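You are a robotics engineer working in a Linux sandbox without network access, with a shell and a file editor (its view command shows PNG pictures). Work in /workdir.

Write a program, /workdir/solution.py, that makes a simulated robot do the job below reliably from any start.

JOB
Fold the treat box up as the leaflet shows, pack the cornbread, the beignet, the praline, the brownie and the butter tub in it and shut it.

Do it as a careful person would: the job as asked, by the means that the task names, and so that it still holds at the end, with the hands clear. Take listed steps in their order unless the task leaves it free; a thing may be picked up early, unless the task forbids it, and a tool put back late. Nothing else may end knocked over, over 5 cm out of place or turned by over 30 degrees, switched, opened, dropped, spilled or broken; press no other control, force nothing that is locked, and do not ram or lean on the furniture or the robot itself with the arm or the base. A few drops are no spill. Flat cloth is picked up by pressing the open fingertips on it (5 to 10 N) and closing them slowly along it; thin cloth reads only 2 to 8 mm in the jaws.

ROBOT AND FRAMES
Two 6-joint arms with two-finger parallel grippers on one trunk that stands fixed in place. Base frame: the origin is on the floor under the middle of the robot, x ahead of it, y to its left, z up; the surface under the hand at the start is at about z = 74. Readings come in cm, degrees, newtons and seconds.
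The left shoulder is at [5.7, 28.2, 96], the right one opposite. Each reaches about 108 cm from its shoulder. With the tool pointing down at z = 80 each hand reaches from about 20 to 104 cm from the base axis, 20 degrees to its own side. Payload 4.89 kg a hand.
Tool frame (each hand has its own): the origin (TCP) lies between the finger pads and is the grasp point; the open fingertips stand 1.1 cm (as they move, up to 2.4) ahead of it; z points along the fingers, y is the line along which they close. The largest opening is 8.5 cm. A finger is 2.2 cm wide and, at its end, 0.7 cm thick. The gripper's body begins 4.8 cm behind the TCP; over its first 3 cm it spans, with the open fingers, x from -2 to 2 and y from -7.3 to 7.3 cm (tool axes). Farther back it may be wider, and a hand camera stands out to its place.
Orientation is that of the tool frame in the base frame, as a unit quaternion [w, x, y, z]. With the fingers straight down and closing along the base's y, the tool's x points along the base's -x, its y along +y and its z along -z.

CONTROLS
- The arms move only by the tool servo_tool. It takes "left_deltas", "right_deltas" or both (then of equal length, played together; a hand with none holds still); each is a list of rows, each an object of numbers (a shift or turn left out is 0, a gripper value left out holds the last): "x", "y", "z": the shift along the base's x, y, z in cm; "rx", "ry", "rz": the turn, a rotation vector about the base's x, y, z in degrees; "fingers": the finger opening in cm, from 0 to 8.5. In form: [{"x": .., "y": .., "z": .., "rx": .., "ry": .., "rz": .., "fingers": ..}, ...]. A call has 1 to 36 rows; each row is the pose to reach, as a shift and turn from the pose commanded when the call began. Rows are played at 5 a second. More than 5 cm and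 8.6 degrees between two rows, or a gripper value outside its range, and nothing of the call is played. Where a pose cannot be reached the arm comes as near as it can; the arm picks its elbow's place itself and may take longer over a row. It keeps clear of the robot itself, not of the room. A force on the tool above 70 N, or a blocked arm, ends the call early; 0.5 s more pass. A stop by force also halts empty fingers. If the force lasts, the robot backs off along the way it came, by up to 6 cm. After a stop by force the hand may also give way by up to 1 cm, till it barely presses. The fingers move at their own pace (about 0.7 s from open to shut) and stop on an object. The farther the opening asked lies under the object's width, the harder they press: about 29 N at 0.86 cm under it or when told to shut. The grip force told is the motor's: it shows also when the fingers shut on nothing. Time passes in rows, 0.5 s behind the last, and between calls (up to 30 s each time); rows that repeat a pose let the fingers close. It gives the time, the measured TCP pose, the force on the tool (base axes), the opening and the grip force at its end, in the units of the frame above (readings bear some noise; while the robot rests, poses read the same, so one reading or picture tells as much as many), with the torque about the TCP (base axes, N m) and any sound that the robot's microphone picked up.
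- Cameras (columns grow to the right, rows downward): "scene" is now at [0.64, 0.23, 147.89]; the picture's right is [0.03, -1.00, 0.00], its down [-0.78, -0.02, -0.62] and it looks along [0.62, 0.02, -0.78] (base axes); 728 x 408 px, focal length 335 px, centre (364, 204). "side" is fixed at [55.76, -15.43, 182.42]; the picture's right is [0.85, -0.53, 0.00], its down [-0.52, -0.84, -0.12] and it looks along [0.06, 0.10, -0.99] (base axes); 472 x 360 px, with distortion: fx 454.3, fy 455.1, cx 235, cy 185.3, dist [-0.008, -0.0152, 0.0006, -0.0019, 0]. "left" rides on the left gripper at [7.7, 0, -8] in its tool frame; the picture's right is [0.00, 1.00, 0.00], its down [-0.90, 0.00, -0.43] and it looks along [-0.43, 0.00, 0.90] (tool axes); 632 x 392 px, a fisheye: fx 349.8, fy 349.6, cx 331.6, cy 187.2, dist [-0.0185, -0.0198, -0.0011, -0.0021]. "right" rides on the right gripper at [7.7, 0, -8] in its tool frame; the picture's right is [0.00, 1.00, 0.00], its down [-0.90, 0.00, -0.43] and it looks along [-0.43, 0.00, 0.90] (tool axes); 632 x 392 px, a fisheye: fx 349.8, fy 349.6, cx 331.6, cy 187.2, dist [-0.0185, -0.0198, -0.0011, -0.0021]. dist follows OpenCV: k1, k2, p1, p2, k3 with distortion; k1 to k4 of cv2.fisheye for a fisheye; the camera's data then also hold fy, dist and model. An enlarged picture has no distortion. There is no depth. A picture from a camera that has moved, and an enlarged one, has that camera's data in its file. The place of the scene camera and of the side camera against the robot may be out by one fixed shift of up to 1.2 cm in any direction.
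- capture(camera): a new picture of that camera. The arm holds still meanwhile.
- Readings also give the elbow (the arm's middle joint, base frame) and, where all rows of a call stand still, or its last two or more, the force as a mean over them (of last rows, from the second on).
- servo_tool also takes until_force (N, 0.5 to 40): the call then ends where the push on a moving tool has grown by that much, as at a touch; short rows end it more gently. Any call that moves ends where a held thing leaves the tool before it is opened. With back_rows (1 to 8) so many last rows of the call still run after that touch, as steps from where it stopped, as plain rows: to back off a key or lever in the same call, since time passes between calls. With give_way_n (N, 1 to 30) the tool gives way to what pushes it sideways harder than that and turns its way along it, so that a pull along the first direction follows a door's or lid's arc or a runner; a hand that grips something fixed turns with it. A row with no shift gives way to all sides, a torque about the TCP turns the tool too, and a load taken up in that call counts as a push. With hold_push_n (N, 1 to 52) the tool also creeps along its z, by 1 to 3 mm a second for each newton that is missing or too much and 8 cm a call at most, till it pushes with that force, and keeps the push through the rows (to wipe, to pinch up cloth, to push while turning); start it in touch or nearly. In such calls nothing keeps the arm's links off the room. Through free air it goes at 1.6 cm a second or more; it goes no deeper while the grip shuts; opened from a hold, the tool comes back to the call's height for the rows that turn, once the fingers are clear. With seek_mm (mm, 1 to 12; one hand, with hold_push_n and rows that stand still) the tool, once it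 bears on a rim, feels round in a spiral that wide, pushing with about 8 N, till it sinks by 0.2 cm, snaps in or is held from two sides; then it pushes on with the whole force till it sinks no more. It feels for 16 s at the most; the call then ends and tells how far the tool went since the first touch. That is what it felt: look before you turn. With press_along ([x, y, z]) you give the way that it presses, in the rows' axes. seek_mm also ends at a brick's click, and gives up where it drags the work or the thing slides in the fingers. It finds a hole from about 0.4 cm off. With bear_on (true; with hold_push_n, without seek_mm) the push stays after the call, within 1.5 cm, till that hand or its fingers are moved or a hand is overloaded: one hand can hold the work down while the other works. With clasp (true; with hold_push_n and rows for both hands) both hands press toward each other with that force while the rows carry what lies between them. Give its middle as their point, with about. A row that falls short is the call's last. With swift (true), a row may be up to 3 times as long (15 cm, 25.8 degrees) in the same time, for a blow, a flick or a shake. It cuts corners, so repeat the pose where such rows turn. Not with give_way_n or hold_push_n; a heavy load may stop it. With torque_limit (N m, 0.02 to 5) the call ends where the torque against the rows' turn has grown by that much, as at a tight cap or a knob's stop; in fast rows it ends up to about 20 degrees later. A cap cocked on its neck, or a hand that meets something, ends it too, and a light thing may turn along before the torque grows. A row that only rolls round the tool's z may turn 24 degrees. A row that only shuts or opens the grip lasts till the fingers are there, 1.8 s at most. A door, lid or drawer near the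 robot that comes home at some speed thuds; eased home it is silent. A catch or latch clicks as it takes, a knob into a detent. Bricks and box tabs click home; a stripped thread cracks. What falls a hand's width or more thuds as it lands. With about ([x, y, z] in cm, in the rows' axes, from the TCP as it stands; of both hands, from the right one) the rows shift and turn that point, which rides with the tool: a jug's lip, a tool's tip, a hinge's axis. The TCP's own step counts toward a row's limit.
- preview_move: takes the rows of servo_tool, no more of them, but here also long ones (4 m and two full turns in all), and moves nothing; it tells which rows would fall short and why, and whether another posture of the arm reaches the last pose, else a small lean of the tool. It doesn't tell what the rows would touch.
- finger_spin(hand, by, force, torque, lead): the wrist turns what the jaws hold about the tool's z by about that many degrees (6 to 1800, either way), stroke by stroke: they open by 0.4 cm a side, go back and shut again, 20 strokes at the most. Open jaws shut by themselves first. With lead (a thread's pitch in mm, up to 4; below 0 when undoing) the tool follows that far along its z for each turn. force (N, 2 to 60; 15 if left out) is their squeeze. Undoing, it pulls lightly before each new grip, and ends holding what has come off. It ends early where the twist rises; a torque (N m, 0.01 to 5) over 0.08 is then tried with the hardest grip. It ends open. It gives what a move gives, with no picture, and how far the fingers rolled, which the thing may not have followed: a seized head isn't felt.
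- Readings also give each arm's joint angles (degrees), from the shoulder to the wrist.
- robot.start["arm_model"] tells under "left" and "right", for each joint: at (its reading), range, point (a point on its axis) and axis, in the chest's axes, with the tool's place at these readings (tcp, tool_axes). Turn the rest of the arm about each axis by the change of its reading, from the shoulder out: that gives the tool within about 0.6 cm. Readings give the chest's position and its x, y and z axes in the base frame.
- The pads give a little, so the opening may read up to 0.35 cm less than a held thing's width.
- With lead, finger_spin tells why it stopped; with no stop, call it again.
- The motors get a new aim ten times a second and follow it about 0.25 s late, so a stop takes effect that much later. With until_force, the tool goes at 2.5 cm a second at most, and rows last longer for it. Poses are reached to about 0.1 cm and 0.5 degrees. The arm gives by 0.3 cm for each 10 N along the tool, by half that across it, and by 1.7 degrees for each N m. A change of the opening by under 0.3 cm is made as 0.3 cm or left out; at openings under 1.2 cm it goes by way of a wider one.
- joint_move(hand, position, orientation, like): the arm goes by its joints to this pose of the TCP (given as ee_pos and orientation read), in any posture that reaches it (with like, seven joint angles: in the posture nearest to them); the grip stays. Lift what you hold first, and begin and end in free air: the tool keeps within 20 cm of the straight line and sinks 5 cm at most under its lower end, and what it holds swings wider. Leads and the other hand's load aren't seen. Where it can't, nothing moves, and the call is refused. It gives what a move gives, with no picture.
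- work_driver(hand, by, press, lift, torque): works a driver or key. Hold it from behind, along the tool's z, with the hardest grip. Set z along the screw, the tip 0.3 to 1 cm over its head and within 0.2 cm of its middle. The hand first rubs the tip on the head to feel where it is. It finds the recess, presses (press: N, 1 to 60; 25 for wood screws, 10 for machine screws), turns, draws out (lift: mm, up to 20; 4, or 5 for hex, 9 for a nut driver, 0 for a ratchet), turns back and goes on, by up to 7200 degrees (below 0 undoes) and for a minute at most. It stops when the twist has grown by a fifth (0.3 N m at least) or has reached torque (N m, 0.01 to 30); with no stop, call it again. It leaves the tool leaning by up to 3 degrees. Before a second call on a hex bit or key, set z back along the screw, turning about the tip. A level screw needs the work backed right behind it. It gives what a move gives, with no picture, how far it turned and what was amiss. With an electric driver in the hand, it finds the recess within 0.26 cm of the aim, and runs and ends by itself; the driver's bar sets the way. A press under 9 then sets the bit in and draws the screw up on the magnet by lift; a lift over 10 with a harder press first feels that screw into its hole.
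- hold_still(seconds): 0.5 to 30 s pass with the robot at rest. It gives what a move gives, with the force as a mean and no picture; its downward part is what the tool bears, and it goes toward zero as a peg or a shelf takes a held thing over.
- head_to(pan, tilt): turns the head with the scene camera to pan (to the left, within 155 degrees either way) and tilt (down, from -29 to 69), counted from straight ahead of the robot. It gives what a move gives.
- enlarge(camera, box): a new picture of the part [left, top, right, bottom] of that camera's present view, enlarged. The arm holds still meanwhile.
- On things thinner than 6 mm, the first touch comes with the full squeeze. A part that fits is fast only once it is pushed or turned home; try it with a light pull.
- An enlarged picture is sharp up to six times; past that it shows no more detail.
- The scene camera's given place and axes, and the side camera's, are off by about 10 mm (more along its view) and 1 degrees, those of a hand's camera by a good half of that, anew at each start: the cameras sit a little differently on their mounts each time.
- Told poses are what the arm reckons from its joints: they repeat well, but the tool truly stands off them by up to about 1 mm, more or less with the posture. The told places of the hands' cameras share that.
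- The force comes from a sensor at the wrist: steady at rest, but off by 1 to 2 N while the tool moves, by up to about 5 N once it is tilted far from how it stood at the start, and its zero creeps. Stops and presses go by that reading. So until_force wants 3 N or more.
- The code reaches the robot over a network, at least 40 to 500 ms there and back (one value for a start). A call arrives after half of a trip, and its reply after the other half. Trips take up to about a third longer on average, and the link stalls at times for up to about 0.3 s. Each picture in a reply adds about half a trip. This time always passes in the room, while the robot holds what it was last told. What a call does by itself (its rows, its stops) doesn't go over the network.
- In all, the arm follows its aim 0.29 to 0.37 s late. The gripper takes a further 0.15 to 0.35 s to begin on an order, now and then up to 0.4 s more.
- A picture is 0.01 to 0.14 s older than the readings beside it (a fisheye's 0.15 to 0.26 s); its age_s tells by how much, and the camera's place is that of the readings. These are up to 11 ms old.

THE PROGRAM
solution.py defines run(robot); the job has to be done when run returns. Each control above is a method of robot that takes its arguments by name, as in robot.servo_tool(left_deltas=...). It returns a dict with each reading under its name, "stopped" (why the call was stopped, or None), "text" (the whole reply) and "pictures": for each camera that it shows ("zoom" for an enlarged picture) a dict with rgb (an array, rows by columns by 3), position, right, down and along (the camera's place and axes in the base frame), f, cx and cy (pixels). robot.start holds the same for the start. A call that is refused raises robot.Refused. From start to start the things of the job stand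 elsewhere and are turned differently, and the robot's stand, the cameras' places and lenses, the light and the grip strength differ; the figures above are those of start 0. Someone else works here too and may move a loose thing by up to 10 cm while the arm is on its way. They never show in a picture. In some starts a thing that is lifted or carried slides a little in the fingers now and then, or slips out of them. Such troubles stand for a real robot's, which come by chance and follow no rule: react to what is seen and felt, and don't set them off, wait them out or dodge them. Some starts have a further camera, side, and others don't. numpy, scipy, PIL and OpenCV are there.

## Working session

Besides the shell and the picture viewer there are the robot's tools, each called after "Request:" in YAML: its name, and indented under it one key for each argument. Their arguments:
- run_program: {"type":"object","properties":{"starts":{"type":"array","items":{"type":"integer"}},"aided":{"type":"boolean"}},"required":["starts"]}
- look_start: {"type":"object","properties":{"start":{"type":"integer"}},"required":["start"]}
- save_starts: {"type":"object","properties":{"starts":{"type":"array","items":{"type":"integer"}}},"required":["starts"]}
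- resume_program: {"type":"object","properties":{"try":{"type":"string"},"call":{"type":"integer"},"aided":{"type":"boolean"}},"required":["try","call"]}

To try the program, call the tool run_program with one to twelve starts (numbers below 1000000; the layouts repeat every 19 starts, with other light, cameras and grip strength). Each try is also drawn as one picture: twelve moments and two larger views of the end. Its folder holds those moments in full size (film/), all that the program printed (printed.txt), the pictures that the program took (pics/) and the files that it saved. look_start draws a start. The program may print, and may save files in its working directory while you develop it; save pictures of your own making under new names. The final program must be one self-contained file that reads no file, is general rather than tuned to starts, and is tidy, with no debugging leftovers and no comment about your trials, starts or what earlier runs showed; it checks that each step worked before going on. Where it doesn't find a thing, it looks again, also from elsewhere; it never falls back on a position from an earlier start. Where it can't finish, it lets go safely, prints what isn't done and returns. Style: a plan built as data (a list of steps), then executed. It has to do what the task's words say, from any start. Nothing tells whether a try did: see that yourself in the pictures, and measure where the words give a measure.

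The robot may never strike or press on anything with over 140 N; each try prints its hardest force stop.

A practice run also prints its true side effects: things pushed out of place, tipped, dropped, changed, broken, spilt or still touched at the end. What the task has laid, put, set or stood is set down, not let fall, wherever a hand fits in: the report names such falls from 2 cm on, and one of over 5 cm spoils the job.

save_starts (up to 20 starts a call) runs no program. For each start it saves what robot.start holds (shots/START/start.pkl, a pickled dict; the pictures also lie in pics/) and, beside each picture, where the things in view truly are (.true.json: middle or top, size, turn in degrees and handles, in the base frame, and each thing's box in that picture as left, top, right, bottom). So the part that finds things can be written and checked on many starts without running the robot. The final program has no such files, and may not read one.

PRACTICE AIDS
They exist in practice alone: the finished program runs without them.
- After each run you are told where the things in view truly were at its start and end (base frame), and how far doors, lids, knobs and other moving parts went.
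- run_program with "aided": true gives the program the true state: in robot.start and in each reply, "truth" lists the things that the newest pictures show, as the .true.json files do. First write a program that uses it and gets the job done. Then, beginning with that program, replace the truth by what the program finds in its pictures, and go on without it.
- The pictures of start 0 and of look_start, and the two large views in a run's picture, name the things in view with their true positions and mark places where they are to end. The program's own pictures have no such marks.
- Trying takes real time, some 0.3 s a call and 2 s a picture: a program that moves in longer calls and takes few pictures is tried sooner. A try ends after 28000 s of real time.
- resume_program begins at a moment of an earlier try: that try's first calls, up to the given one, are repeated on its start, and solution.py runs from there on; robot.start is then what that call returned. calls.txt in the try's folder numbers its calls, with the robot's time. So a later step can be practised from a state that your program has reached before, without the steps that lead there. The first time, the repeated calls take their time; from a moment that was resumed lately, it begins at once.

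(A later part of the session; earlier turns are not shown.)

View /tmp/m0.png

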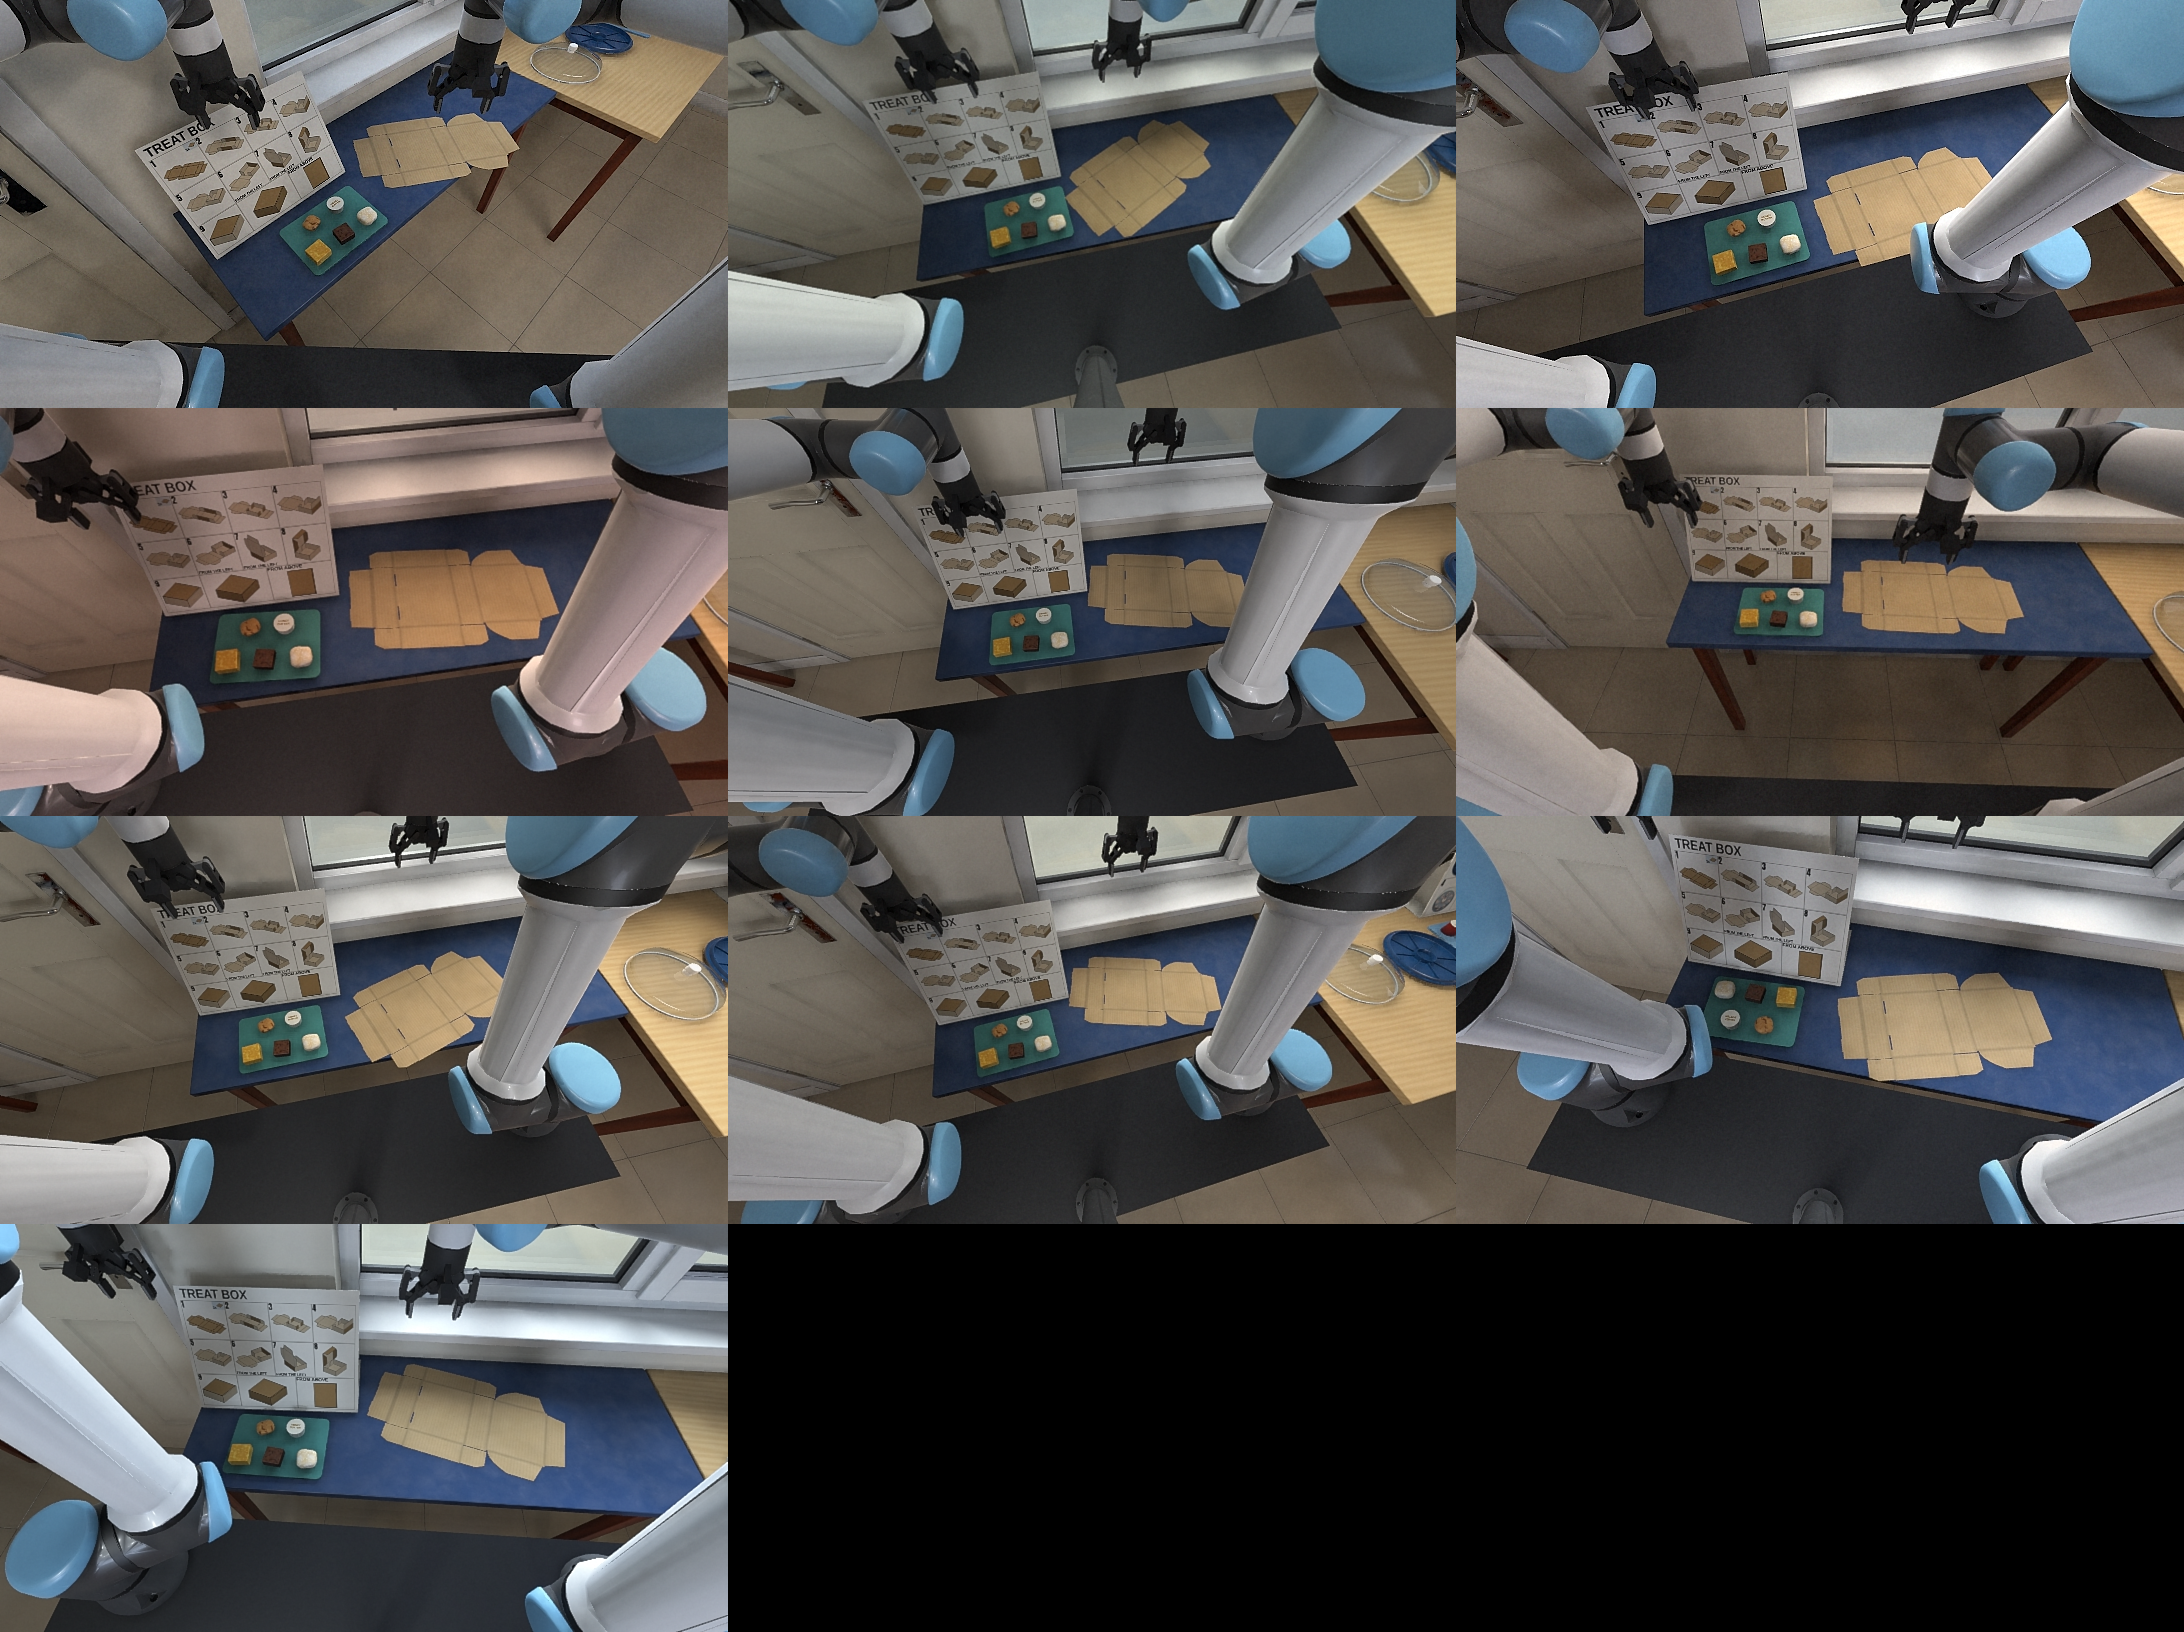

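View /tmp/m1.png

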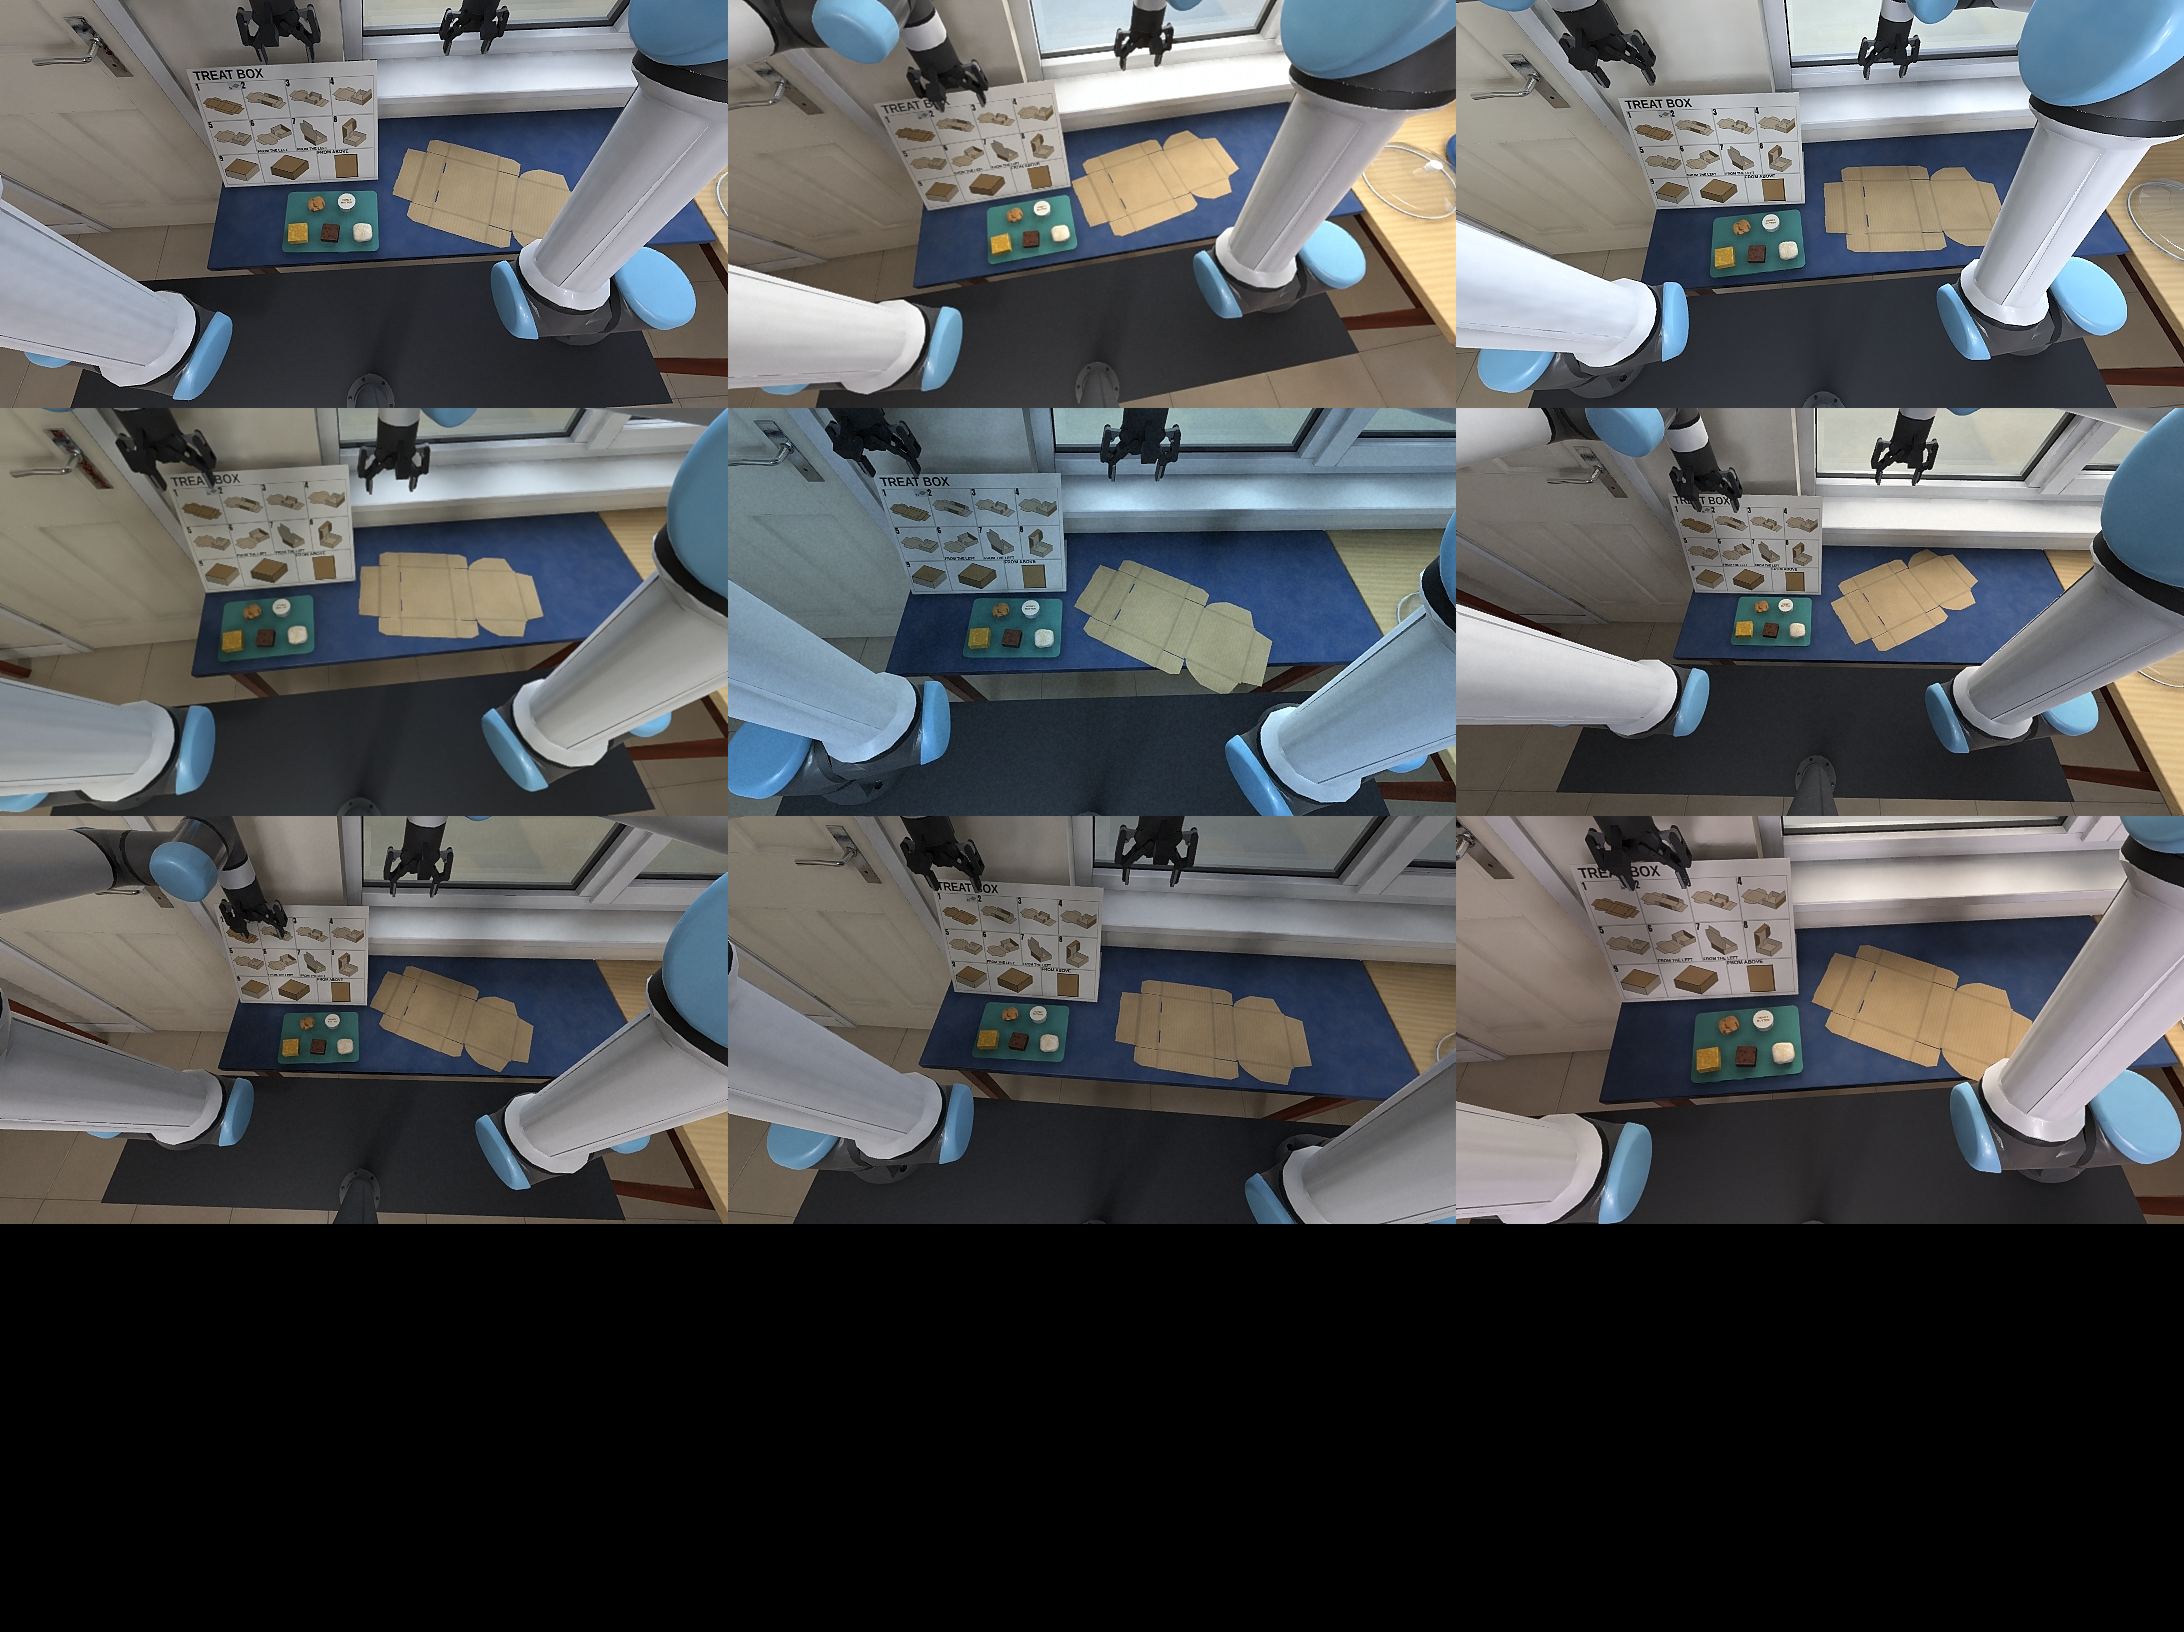

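```bash
cd /workdir; ls runs/002_start0 runs/002_start0/pics; cat runs/002_start0/calls.txt; python3 -c "
import json,pickle
for i in range(19):
    s=pickle.load(open(f'shots/{i}/start.pkl','rb'))
    th={}
    for c in s['pictures']:
        for t in json.load(open(f'shots/{i}/pics/000_{c}.true.json'))['things']: th[t['name']]=t
    b=th['treat box']; l=th['box leaflet']; cb=th['teal cutting board']
    print(i,list(s['pictures']),b['centre'],b['size'],b['yaw'],'leaf',l['centre'],l['yaw'],'board',cb['centre'],cb['yaw'], s['left_ee_pos'], s['right_ee_pos'], s['chest position'], s['head pan, tilt'], len(th))
    print('    ', [ (k,th[k]['size']) for k in ['cornbread','beignet','praline','brownie','butter tub'] if k in th])
"
```

```text
runs/002_start0:
calls.txt
film
film.png
pics
printed.txt
solution.py

runs/002_start0/pics:
000_left.json
000_left.png
000_right.json
000_right.png
000_scene.json
000_scene.png
000_side.json
000_side.png
001_zoom.json
001_zoom.png
002_zoom.json
002_zoom.png
003_zoom.json
003_zoom.png
004_zoom.json
004_zoom.png
005_zoom.json
005_zoom.png
006_zoom.json
006_zoom.png
007_zoom.json
007_zoom.png
008_zoom.json
008_zoom.png
009_zoom.json
009_zoom.png
010_zoom.json
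010_zoom.png
1 0.1 s enlarge
2 0.2 s enlarge
3 0.4 s enlarge
4 0.6 s enlarge
5 0.7 s enlarge
6 0.9 s enlarge
7 1.0 s enlarge
8 1.2 s enlarge
9 1.4 s enlarge
10 1.5 s enlarge
0 ['scene', 'right', 'left', 'side'] [77.2, -12.7, 74.1] [17.2, 14.9, 0.2] -167.0 leaf [58.8, 30.4, 87.3] -45.0 board [47.3, 10.5, 74.4] -46.0 [48.8, 27.63, 107.03] [57.42, -17.15, 104.68] [0.0, 0.0, 95.99] [1.4, 51.5] 16
     [('cornbread', [4.6, 4.6, 2.3]), ('beignet', [4.7, 4.5, 2.4]), ('praline', [4.3, 4.1, 1.8]), ('brownie', [4.2, 4.2, 2.1]), ('butter tub', [4.5, 4.5, 2.3])]Traceback (most recent call last):
  File "<string>", line 8, in <module>
    b=th['treat box']; l=th['box leaflet']; cb=th['teal cutting board']
                                               ~~^^^^^^^^^^^^^^^^^^^^^^
KeyError: 'teal cutting board'
```

View /workdir/runs/002_start0/film.png

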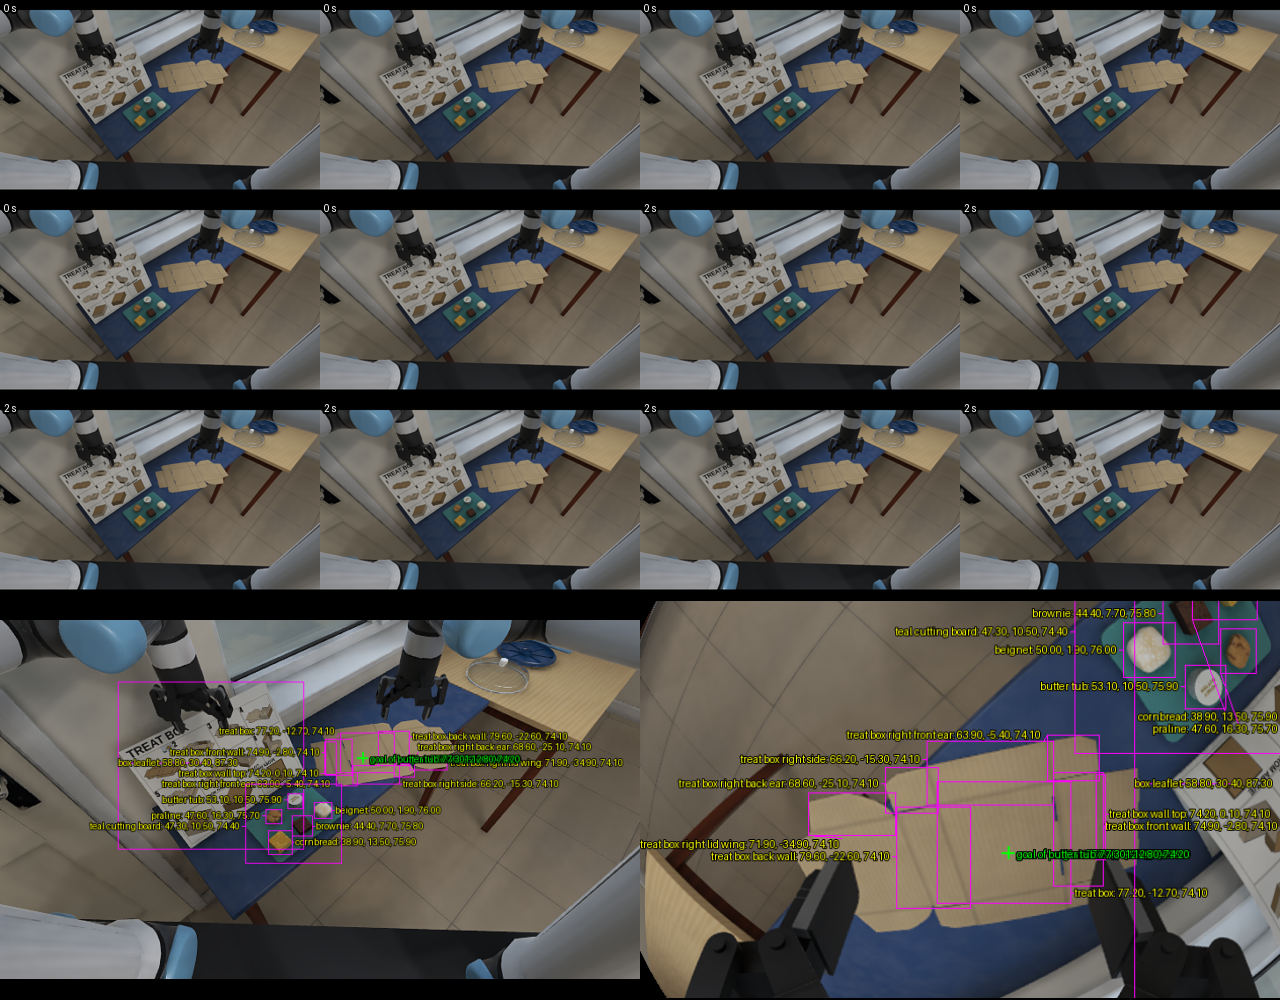

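```bash
cd /workdir; python3 -c "
import json,pickle
for i in range(19):
    s=pickle.load(open(f'shots/{i}/start.pkl','rb'))
    th={}
    for c in s['pictures']:
        for t in json.load(open(f'shots/{i}/pics/000_{c}.true.json'))['things']: th[t['name']]=t
    b=th['treat box']; l=th.get('box leaflet',{}); cb=th.get('teal cutting board',{})
    print(i,list(s['pictures']),b['centre'],b['size'],b['yaw'],'leaf',l.get('centre'),l.get('yaw'),'board',cb.get('centre'),cb.get('yaw'), s['left_ee_pos'], s['right_ee_pos'], s['chest position'], s['head pan, tilt'], len(th))
    print('    ', [ (k,th[k]['size']) for k in ['cornbread','beignet','praline','brownie','butter tub'] if k in th])
    print('    ', [k[10:] for k in th if k.startswith('treat box ')], s['pictures']['scene']['position'], s['arm_model']['left']['point'][0], s['arm_model']['right']['point'][0])
"
cat > solution.py <<'EOF'
def run(robot):
    x0,y0=175,55
    for (a,b) in [(0,0),(1,0),(0,1),(1,1)]:
        robot.enlarge(camera="scene", box=[x0+a*100, y0+b*65, x0+a*100+120, y0+b*65+68])
EOF
```

```text
0 ['scene', 'right', 'left', 'side'] [77.2, -12.7, 74.1] [17.2, 14.9, 0.2] -167.0 leaf [58.8, 30.4, 87.3] -45.0 board [47.3, 10.5, 74.4] -46.0 [48.8, 27.63, 107.03] [57.42, -17.15, 104.68] [0.0, 0.0, 95.99] [1.4, 51.5] 16
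     [('cornbread', [4.6, 4.6, 2.3]), ('beignet', [4.7, 4.5, 2.4]), ('praline', [4.3, 4.1, 1.8]), ('brownie', [4.2, 4.2, 2.1]), ('butter tub', [4.5, 4.5, 2.3])]
     ['inside', 'right side', 'right front ear', 'right back ear', 'front wall', 'back wall', 'right lid wing', 'wall top'] [  0.64   0.23 147.89] [6.0, 42.0, 0.0] [6.0, -42.0, 0.0]
1 ['scene', 'right', 'left', 'side'] [37.8, -20.0, 74.1] [17.2, 14.9, 0.2] -152.0 leaf [52.8, 21.6, 87.3] -88.0 board None None [52.18, 20.5, 102.67] [57.37, -20.16, 97.42] [0.0, -0.02, 96.0] [-11.5, 63.3] 16
     [('cornbread', [4.6, 4.6, 2.3]), ('beignet', [4.7, 4.5, 2.4]), ('praline', [4.3, 4.1, 1.8]), ('brownie', [4.2, 4.2, 2.1]), ('butter tub', [4.5, 4.5, 2.3])]
     ['inside', 'left back ear', 'left side', 'left lid wing', 'back wall', 'lid', 'left front ear', 'front wall', 'lid flap'] [ -1.26  -1.49 146.16] [6.0, 42.0, 0.0] [6.0, -42.0, 0.0]
2 ['scene', 'right', 'left', 'side'] [31.5, -30.3, 74.1] [17.2, 14.9, 0.2] -177.0 leaf [51.9, 10.5, 87.3] -90.0 board [30.9, 5.6, 74.4] -88.0 [53.84, 15.64, 99.38] [55.61, -41.92, 107.55] [0.0, -0.01, 96.01] [-14.2, 61.8] 16
     [('cornbread', [4.6, 4.6, 2.3]), ('beignet', [4.7, 4.5, 2.4]), ('praline', [4.3, 4.1, 1.8]), ('brownie', [4.2, 4.2, 2.1]), ('butter tub', [4.5, 4.5, 2.3])]
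     ['inside', 'left back ear', 'left lid wing', 'left side', 'back wall', 'lid', 'left front ear'] [ -1.09  -1.9  146.36] [6.0, 42.0, 0.0] [6.0, -42.0, 0.0]
3 ['scene', 'right', 'left', 'side'] [39.3, -21.7, 74.1] [17.2, 14.9, 0.2] 175.0 leaf [51.9, 20.5, 87.3] -90.0 board [31.3, 17.2, 74.4] -94.0 [49.46, 39.94, 99.02] [65.59, -20.93, 106.52] [0.01, 0.0, 95.99] [-8.2, 61.9] 16
     [('cornbread', [4.6, 4.6, 2.3]), ('beignet', [4.7, 4.5, 2.4]), ('praline', [4.3, 4.1, 1.8]), ('brownie', [4.2, 4.2, 2.1]), ('butter tub', [4.5, 4.5, 2.3])]
     ['inside', 'left side', 'left front ear', 'left back ear', 'front wall', 'wall top', 'left lid wing'] [ -0.95  -1.1  146.35] [6.0, 42.0, 0.0] [6.0, -42.0, 0.0]
4 ['scene', 'right', 'left', 'side'] [46.2, -26.1, 74.1] [17.2, 14.9, 0.2] 169.0 leaf [56.6, 14.4, 87.3] -89.0 board [34.9, 11.3, 74.4] -90.0 [52.79, 18.68, 98.52] [70.62, -28.75, 101.62] [-0.0, 0.0, 95.99] [-7.9, 60.1] 16
     [('cornbread', [4.6, 4.6, 2.3]), ('beignet', [4.7, 4.5, 2.4]), ('praline', [4.3, 4.1, 1.8]), ('brownie', [4.2, 4.2, 2.1]), ('butter tub', [4.5, 4.5, 2.3])]
     ['inside', 'left side', 'left front ear', 'left back ear', 'front wall', 'inner wall', 'left lid wing', 'wall top'] [ -0.68  -1.1  146.59] [6.0, 42.0, 0.0] [6.0, -42.0, 0.0]
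5 ['scene', 'right', 'left', 'side'] [68.9, -23.1, 74.1] [17.2, 14.9, 0.2] 178.0 leaf [81.9, 20.5, 87.3] -90.0 board [61.0, 13.4, 74.4] -90.0 [59.55, 33.56, 105.07] [52.59, -19.41, 102.4] [-0.02, 0.01, 96.0] [1.4, 49.7] 16
     [('cornbread', [4.6, 4.6, 2.3]), ('beignet', [4.7, 4.5, 2.4]), ('praline', [4.3, 4.1, 1.8]), ('brownie', [4.2, 4.2, 2.1]), ('butter tub', [4.5, 4.5, 2.3])]
     ['inside', 'right side', 'right front ear', 'right back ear', 'front wall', 'wall top', 'inner wall', 'back wall'] [  0.88   0.23 148.19] [6.0, 42.0, 0.0] [6.0, -42.0, 0.0]
6 ['scene', 'right', 'left', 'side'] [37.9, -25.4, 74.1] [17.2, 14.9, 0.2] -162.0 leaf [57.6, 15.8, 87.3] -91.0 board [36.4, 13.3, 74.4] -88.0 [51.81, 21.35, 107.4] [68.94, -30.87, 100.75] [0.0, 0.02, 96.01] [-12.2, 61.3] 16
     [('cornbread', [4.6, 4.6, 2.3]), ('beignet', [4.7, 4.5, 2.4]), ('praline', [4.3, 4.1, 1.8]), ('brownie', [4.2, 4.2, 2.1]), ('butter tub', [4.5, 4.5, 2.3])]
     ['inside', 'left back ear', 'left lid wing', 'left side', 'back wall', 'lid', 'left front ear', 'lid flap'] [ -0.96  -1.66 146.43] [6.0, 42.0, 0.0] [6.0, -42.0, 0.0]
7 ['scene', 'right', 'left', 'side'] [46.2, -25.0, 74.1] [17.2, 14.9, 0.2] 163.0 leaf [56.9, 15.5, 87.3] -90.0 board [35.7, 13.6, 74.4] -88.0 [58.04, 28.45, 99.71] [66.6, -28.71, 102.85] [0.0, -0.02, 96.01] [-14.4, 60.5] 16
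     [('cornbread', [4.6, 4.6, 2.3]), ('beignet', [4.7, 4.5, 2.4]), ('praline', [4.3, 4.1, 1.8]), ('brownie', [4.2, 4.2, 2.1]), ('butter tub', [4.5, 4.5, 2.3])]
     ['inside', 'left side', 'left front ear', 'left back ear', 'front wall', 'wall top', 'back wall'] [ -0.9   -1.98 146.54] [6.0, 42.0, 0.0] [6.0, -42.0, 0.0]
8 ['scene', 'right', 'left', 'side'] [35.7, -15.6, 74.1] [17.2, 14.9, 0.2] -165.0 leaf [51.9, 25.5, 87.3] -90.0 board None None [47.39, 46.85, 108.06] [55.51, -7.86, 107.78] [0.01, -0.0, 95.98] [11.4, 64.7] 16
     [('cornbread', [4.6, 4.6, 2.3]), ('beignet', [4.7, 4.5, 2.4]), ('praline', [4.3, 4.1, 1.8]), ('brownie', [4.2, 4.2, 2.1]), ('butter tub', [4.5, 4.5, 2.3])]
     ['inside', 'left side', 'left front ear', 'left back ear', 'front wall', 'wall top', 'back wall', 'left lid wing'] [ -1.49   1.44 145.98] [6.0, 42.0, 0.0] [6.0, -42.0, 0.0]
9 ['scene', 'right', 'left', 'side'] [50.1, -17.3, 74.1] [17.2, 14.9, 0.2] 165.0 leaf None None board None None [57.92, 55.46, 100.87] [55.19, -9.94, 101.56] [-0.01, 0.01, 96.01] [3.7, 58.8] 16
     [('cornbread', [4.6, 4.6, 2.3]), ('beignet', [4.7, 4.5, 2.4]), ('praline', [4.3, 4.1, 1.8]), ('brownie', [4.2, 4.2, 2.1]), ('butter tub', [4.5, 4.5, 2.3])]
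     ['inside', 'front wall', 'wall top', 'inner wall', 'left front ear', 'left side', 'right front ear', 'right side', 'back wall'] [ -0.41   0.54 146.78] [6.0, 42.0, 0.0] [6.0, -42.0, 0.0]
10 ['scene', 'right', 'left', 'side'] [38.0, -29.3, 74.1] [17.2, 14.9, 0.2] 158.0 leaf [51.9, 15.5, 87.3] -90.0 board [30.6, 7.5, 74.4] -92.0 [54.45, 13.22, 104.45] [65.24, -28.14, 96.43] [-0.0, -0.0, 96.0] [-3.4, 63.5] 16
     [('cornbread', [4.6, 4.6, 2.3]), ('beignet', [4.7, 4.5, 2.4]), ('praline', [4.3, 4.1, 1.8]), ('brownie', [4.2, 4.2, 2.1]), ('butter tub', [4.5, 4.5, 2.3])]
     ['inside', 'left front ear', 'left side', 'front wall', 'wall top', 'inner wall', 'left back ear', 'back wall'] [ -1.15  -0.45 146.13] [6.0, 42.0, 0.0] [6.0, -42.0, 0.0]
11 ['scene', 'right', 'left', 'side'] [40.0, -21.5, 74.1] [17.2, 14.9, 0.2] -169.0 leaf [51.6, 20.0, 87.3] -89.0 board [30.9, 11.7, 74.4] -89.0 [52.11, 20.58, 101.16] [63.36, -24.64, 97.48] [0.01, -0.02, 96.0] [-9.7, 62.7] 16
     [('cornbread', [4.6, 4.6, 2.3]), ('beignet', [4.7, 4.5, 2.4]), ('praline', [4.3, 4.1, 1.8]), ('brownie', [4.2, 4.2, 2.1]), ('butter tub', [4.5, 4.5, 2.3])]
     ['inside', 'left back ear', 'left side', 'left lid wing', 'left front ear', 'back wall', 'lid', 'front wall'] [ -1.12  -1.28 146.25] [6.0, 42.0, 0.0] [6.0, -42.0, 0.0]
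12 ['scene', 'right', 'left', 'side'] [38.8, -23.6, 74.1] [17.2, 14.9, 0.2] 176.0 leaf [51.8, 21.3, 87.3] -92.0 board None None [54.48, 35.15, 107.56] [65.73, -22.76, 97.38] [0.0, -0.02, 95.99] [-4.9, 59.6] 16
     [('cornbread', [4.6, 4.6, 2.3]), ('beignet', [4.7, 4.5, 2.4]), ('praline', [4.3, 4.1, 1.8]), ('brownie', [4.2, 4.2, 2.1]), ('butter tub', [4.5, 4.5, 2.3])]
     ['inside', 'left side', 'left front ear', 'left back ear', 'front wall', 'left lid wing', 'wall top', 'back wall'] [ -0.56  -0.69 146.66] [6.0, 42.0, 0.0] [6.0, -42.0, 0.0]
13 ['scene', 'right', 'left', 'side'] [42.9, -24.2, 74.1] [17.2, 14.9, 0.2] 172.0 leaf [58.1, 16.4, 87.3] -90.0 board None None [53.32, 28.12, 105.69] [54.43, -13.31, 100.89] [-0.0, 0.01, 95.98] [-6.4, 60.8] 16
     [('cornbread', [4.6, 4.6, 2.3]), ('beignet', [4.7, 4.5, 2.4]), ('praline', [4.3, 4.1, 1.8]), ('brownie', [4.2, 4.2, 2.1]), ('butter tub', [4.5, 4.5, 2.3])]
     ['inside', 'left front ear', 'wall top', 'front wall', 'inner wall', 'left side', 'right front ear', 'left back ear', 'right side'] [ -0.76  -0.88 146.49] [6.0, 42.0, 0.0] [6.0, -42.0, 0.0]
14 ['scene', 'right', 'left', 'side'] [40.4, -17.8, 74.1] [17.2, 14.9, 0.2] 151.0 leaf [56.9, 25.5, 87.3] -90.0 board None None [58.33, 38.91, 104.35] [54.91, -11.19, 105.51] [0.01, 0.02, 96.0] [-1.7, 60.4] 16
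     [('cornbread', [4.6, 4.6, 2.3]), ('beignet', [4.7, 4.5, 2.4]), ('praline', [4.3, 4.1, 1.8]), ('brownie', [4.2, 4.2, 2.1]), ('butter tub', [4.5, 4.5, 2.3])]
     ['inside', 'left front ear', 'wall top', 'front wall', 'inner wall', 'left side', 'right front ear', 'left back ear'] [ -0.65  -0.24 146.55] [6.0, 42.0, 0.0] [6.0, -42.0, 0.0]
15 ['scene', 'right', 'left', 'side'] [40.6, -24.0, 74.1] [17.2, 14.9, 0.2] -153.0 leaf [51.9, 20.5, 87.3] -90.0 board [32.3, 14.5, 74.4] -90.0 [49.73, 25.81, 102.71] [58.71, -19.55, 104.64] [-0.01, -0.0, 96.02] [2.1, 62.7] 16
     [('cornbread', [4.6, 4.6, 2.3]), ('beignet', [4.7, 4.5, 2.4]), ('praline', [4.3, 4.1, 1.8]), ('brownie', [4.2, 4.2, 2.1]), ('butter tub', [4.5, 4.5, 2.3])]
     ['inside', 'left side', 'left back ear', 'left front ear', 'left lid wing', 'back wall', 'front wall', 'lid'] [ -1.02   0.27 146.24] [6.0, 42.0, 0.0] [6.0, -42.0, 0.0]
16 ['scene', 'right', 'left', 'side'] [42.3, -21.7, 74.1] [17.2, 14.9, 0.2] 157.0 leaf [51.9, 20.5, 87.3] -90.0 board [30.5, 13.8, 74.4] -87.0 [49.1, 27.14, 98.03] [54.96, -11.07, 106.69] [-0.0, 0.01, 96.0] [1.5, 62.3] 16
     [('cornbread', [4.6, 4.6, 2.3]), ('beignet', [4.7, 4.5, 2.4]), ('praline', [4.3, 4.1, 1.8]), ('brownie', [4.2, 4.2, 2.1]), ('butter tub', [4.5, 4.5, 2.3])]
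     ['inside', 'left front ear', 'inner wall', 'wall top', 'front wall', 'left side', 'right front ear', 'right side'] [ -0.94   0.21 146.3 ] [6.0, 42.0, 0.0] [6.0, -42.0, 0.0]
17 ['scene', 'right', 'left', 'side'] [41.5, -21.8, 74.1] [17.2, 14.9, 0.2] 175.0 leaf [57.0, 24.0, 87.3] -91.0 board [36.3, 22.7, 74.4] -89.0 [55.54, 35.03, 104.09] [55.61, -6.5, 107.7] [-0.01, 0.0, 96.0] [3.8, 60.8] 16
     [('cornbread', [4.6, 4.6, 2.3]), ('beignet', [4.7, 4.5, 2.4]), ('praline', [4.3, 4.1, 1.8]), ('brownie', [4.2, 4.2, 2.1]), ('butter tub', [4.5, 4.5, 2.3])]
     ['inside', 'left front ear', 'inner wall', 'wall top', 'front wall', 'left side', 'right front ear'] [ -0.71   0.51 146.51] [6.0, 42.0, 0.0] [6.0, -42.0, 0.0]
18 ['scene', 'right', 'left', 'side'] [40.1, -22.9, 74.1] [17.2, 14.9, 0.2] 154.0 leaf [52.9, 21.3, 87.3] -91.0 board [31.1, 12.4, 74.4] -88.0 [50.7, 23.93, 102.3] [66.63, -30.06, 104.37] [0.0, 0.01, 95.98] [-4.8, 62.4] 16
     [('cornbread', [4.6, 4.6, 2.3]), ('beignet', [4.7, 4.5, 2.4]), ('praline', [4.3, 4.1, 1.8]), ('brownie', [4.2, 4.2, 2.1]), ('butter tub', [4.5, 4.5, 2.3])]
     ['inside', 'left front ear', 'left side', 'left back ear', 'front wall', 'wall top', 'inner wall', 'left lid wing'] [ -0.99  -0.64 146.28] [6.0, 42.0, 0.0] [6.0, -42.0, 0.0]
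```

Request:
run_program:
  starts: [9]

```text
start 9: the program ran to its end; ended at 0 s after 4 calls; force stops 0; side effects: none; picture: runs/003_start9/film.png
truly, at the start (base frame, cm): treat box middle [50.1, -17.3, 74.1], turned 165.0 degrees; cornbread middle [32.6, 32.5, 75.9], turned -87.0 degrees; treat box inside top [50.0, -17.4, 74.2], turned 165.0 degrees; beignet middle [32.5, 16.5, 76.0], turned -88.0 degrees; praline middle [40.8, 28.4, 75.7], turned -71.0 degrees; brownie middle [32.6, 24.5, 75.8], turned -97.0 degrees; butter tub middle [40.7, 20.4, 75.9], turned -91.0 degrees; door lever middle [72.2, 71.1, 102.1], turned to -0.0 degrees (shut 0.0, open 40.0); treat box front wall middle [52.8, -7.5, 74.1], turned to -0.0 degrees (shut 90.0, open 0.0); treat box wall top middle [53.6, -4.7, 74.1], turned to -0.0 degrees (shut 90.0, open 0.0); treat box inner wall middle [54.3, -1.9, 74.1], turned to -0.0 degrees (shut 90.0, open 0.0); treat box left front ear middle [63.6, -10.6, 74.1], turned to -0.0 degrees (shut 90.0, open 0.0); treat box left side middle [61.0, -20.4, 74.1], turned to -0.0 degrees (shut 90.0, open 0.0); treat box right front ear middle [41.9, -4.5, 74.1], turned to -0.0 degrees (shut 90.0, open 0.0); treat box right side middle [39.2, -14.3, 74.1], turned to -0.0 degrees (shut 90.0, open 0.0); treat box back wall middle [47.4, -27.1, 74.1], turned to -0.0 degrees (shut 90.0, open 0.0)
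truly, at the end (base frame, cm): treat box middle [50.1, -17.3, 74.1], turned 165.0 degrees; cornbread middle [32.6, 32.5, 75.9], turned -87.0 degrees; treat box inside top [50.0, -17.4, 74.2], turned 165.0 degrees; beignet middle [32.5, 16.5, 76.0], turned -88.0 degrees; praline middle [40.8, 28.4, 75.7], turned -71.0 degrees; brownie middle [32.6, 24.5, 75.8], turned -97.0 degrees; butter tub middle [40.7, 20.4, 75.9], turned -91.0 degrees; door lever middle [72.2, 71.1, 102.1], turned to -0.0 degrees (shut 0.0, open 40.0); treat box front wall middle [52.8, -7.5, 74.1], turned to -0.0 degrees (shut 90.0, open 0.0); treat box wall top middle [53.6, -4.7, 74.1], turned to -0.0 degrees (shut 90.0, open 0.0); treat box inner wall middle [54.3, -1.9, 74.1], turned to -0.0 degrees (shut 90.0, open 0.0); treat box left front ear middle [63.6, -10.6, 74.1], turned to -0.0 degrees (shut 90.0, open 0.0); treat box left side middle [61.0, -20.4, 74.1], turned to -0.0 degrees (shut 90.0, open 0.0); treat box right front ear middle [41.9, -4.5, 74.1], turned to -0.0 degrees (shut 90.0, open 0.0); treat box right side middle [39.2, -14.3, 74.1], turned to -0.0 degrees (shut 90.0, open 0.0); treat box back wall middle [47.4, -27.1, 74.1], turned to -0.0 degrees (shut 90.0, open 0.0)
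truly, parts that move: door lever turns from 0 (shut) to 40 (open) degrees: -0 at the start, -0 to -0 on the way, -0 at the end; treat box front wall turns from 90 (shut) to 0 (open) degrees: -0 at the start, -0 to -0 on the way, -0 at the end; treat box wall top turns from 90 (shut) to 0 (open) degrees: -0 at the start, -0 to -0 on the way, -0 at the end; treat box inner wall turns from 90 (shut) to 0 (open) degrees: -0 at the start, -0 to -0 on the way, -0 at the end; treat box left front ear turns from 90 (shut) to 0 (open) degrees: -0 at the start, -0 to -0 on the way, -0 at the end; treat box left side turns from 90 (shut) to 0 (open) degrees: -0 at the start, -0 to -0 on the way, -0 at the end; treat box right front ear turns from 90 (shut) to 0 (open) degrees: -0 at the start, -0 to -0 on the way, -0 at the end; treat box right side turns from 90 (shut) to 0 (open) degrees: -0 at the start, -0 to -0 on the way, -0 at the end
```

```bash
cd /workdir; python3 -c "
from PIL import Image
W=Image.new('RGB',(728*2,408*2))
for j in range(4): W.paste(Image.open(f'runs/003_start9/pics/00{j+1}_zoom.png'),((j%2)*728,(j//2)*408))
W.save('/tmp/a.png')
W=Image.new('RGB',(728*3,408*3))
for j in range(2,10): W.paste(Image.open(f'runs/002_start0/pics/{j+1:03d}_zoom.png'),(((j-2)%3)*728,((j-2)//3)*408))
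W.save('/tmp/b.png')
"
```

```text
(no output)
```

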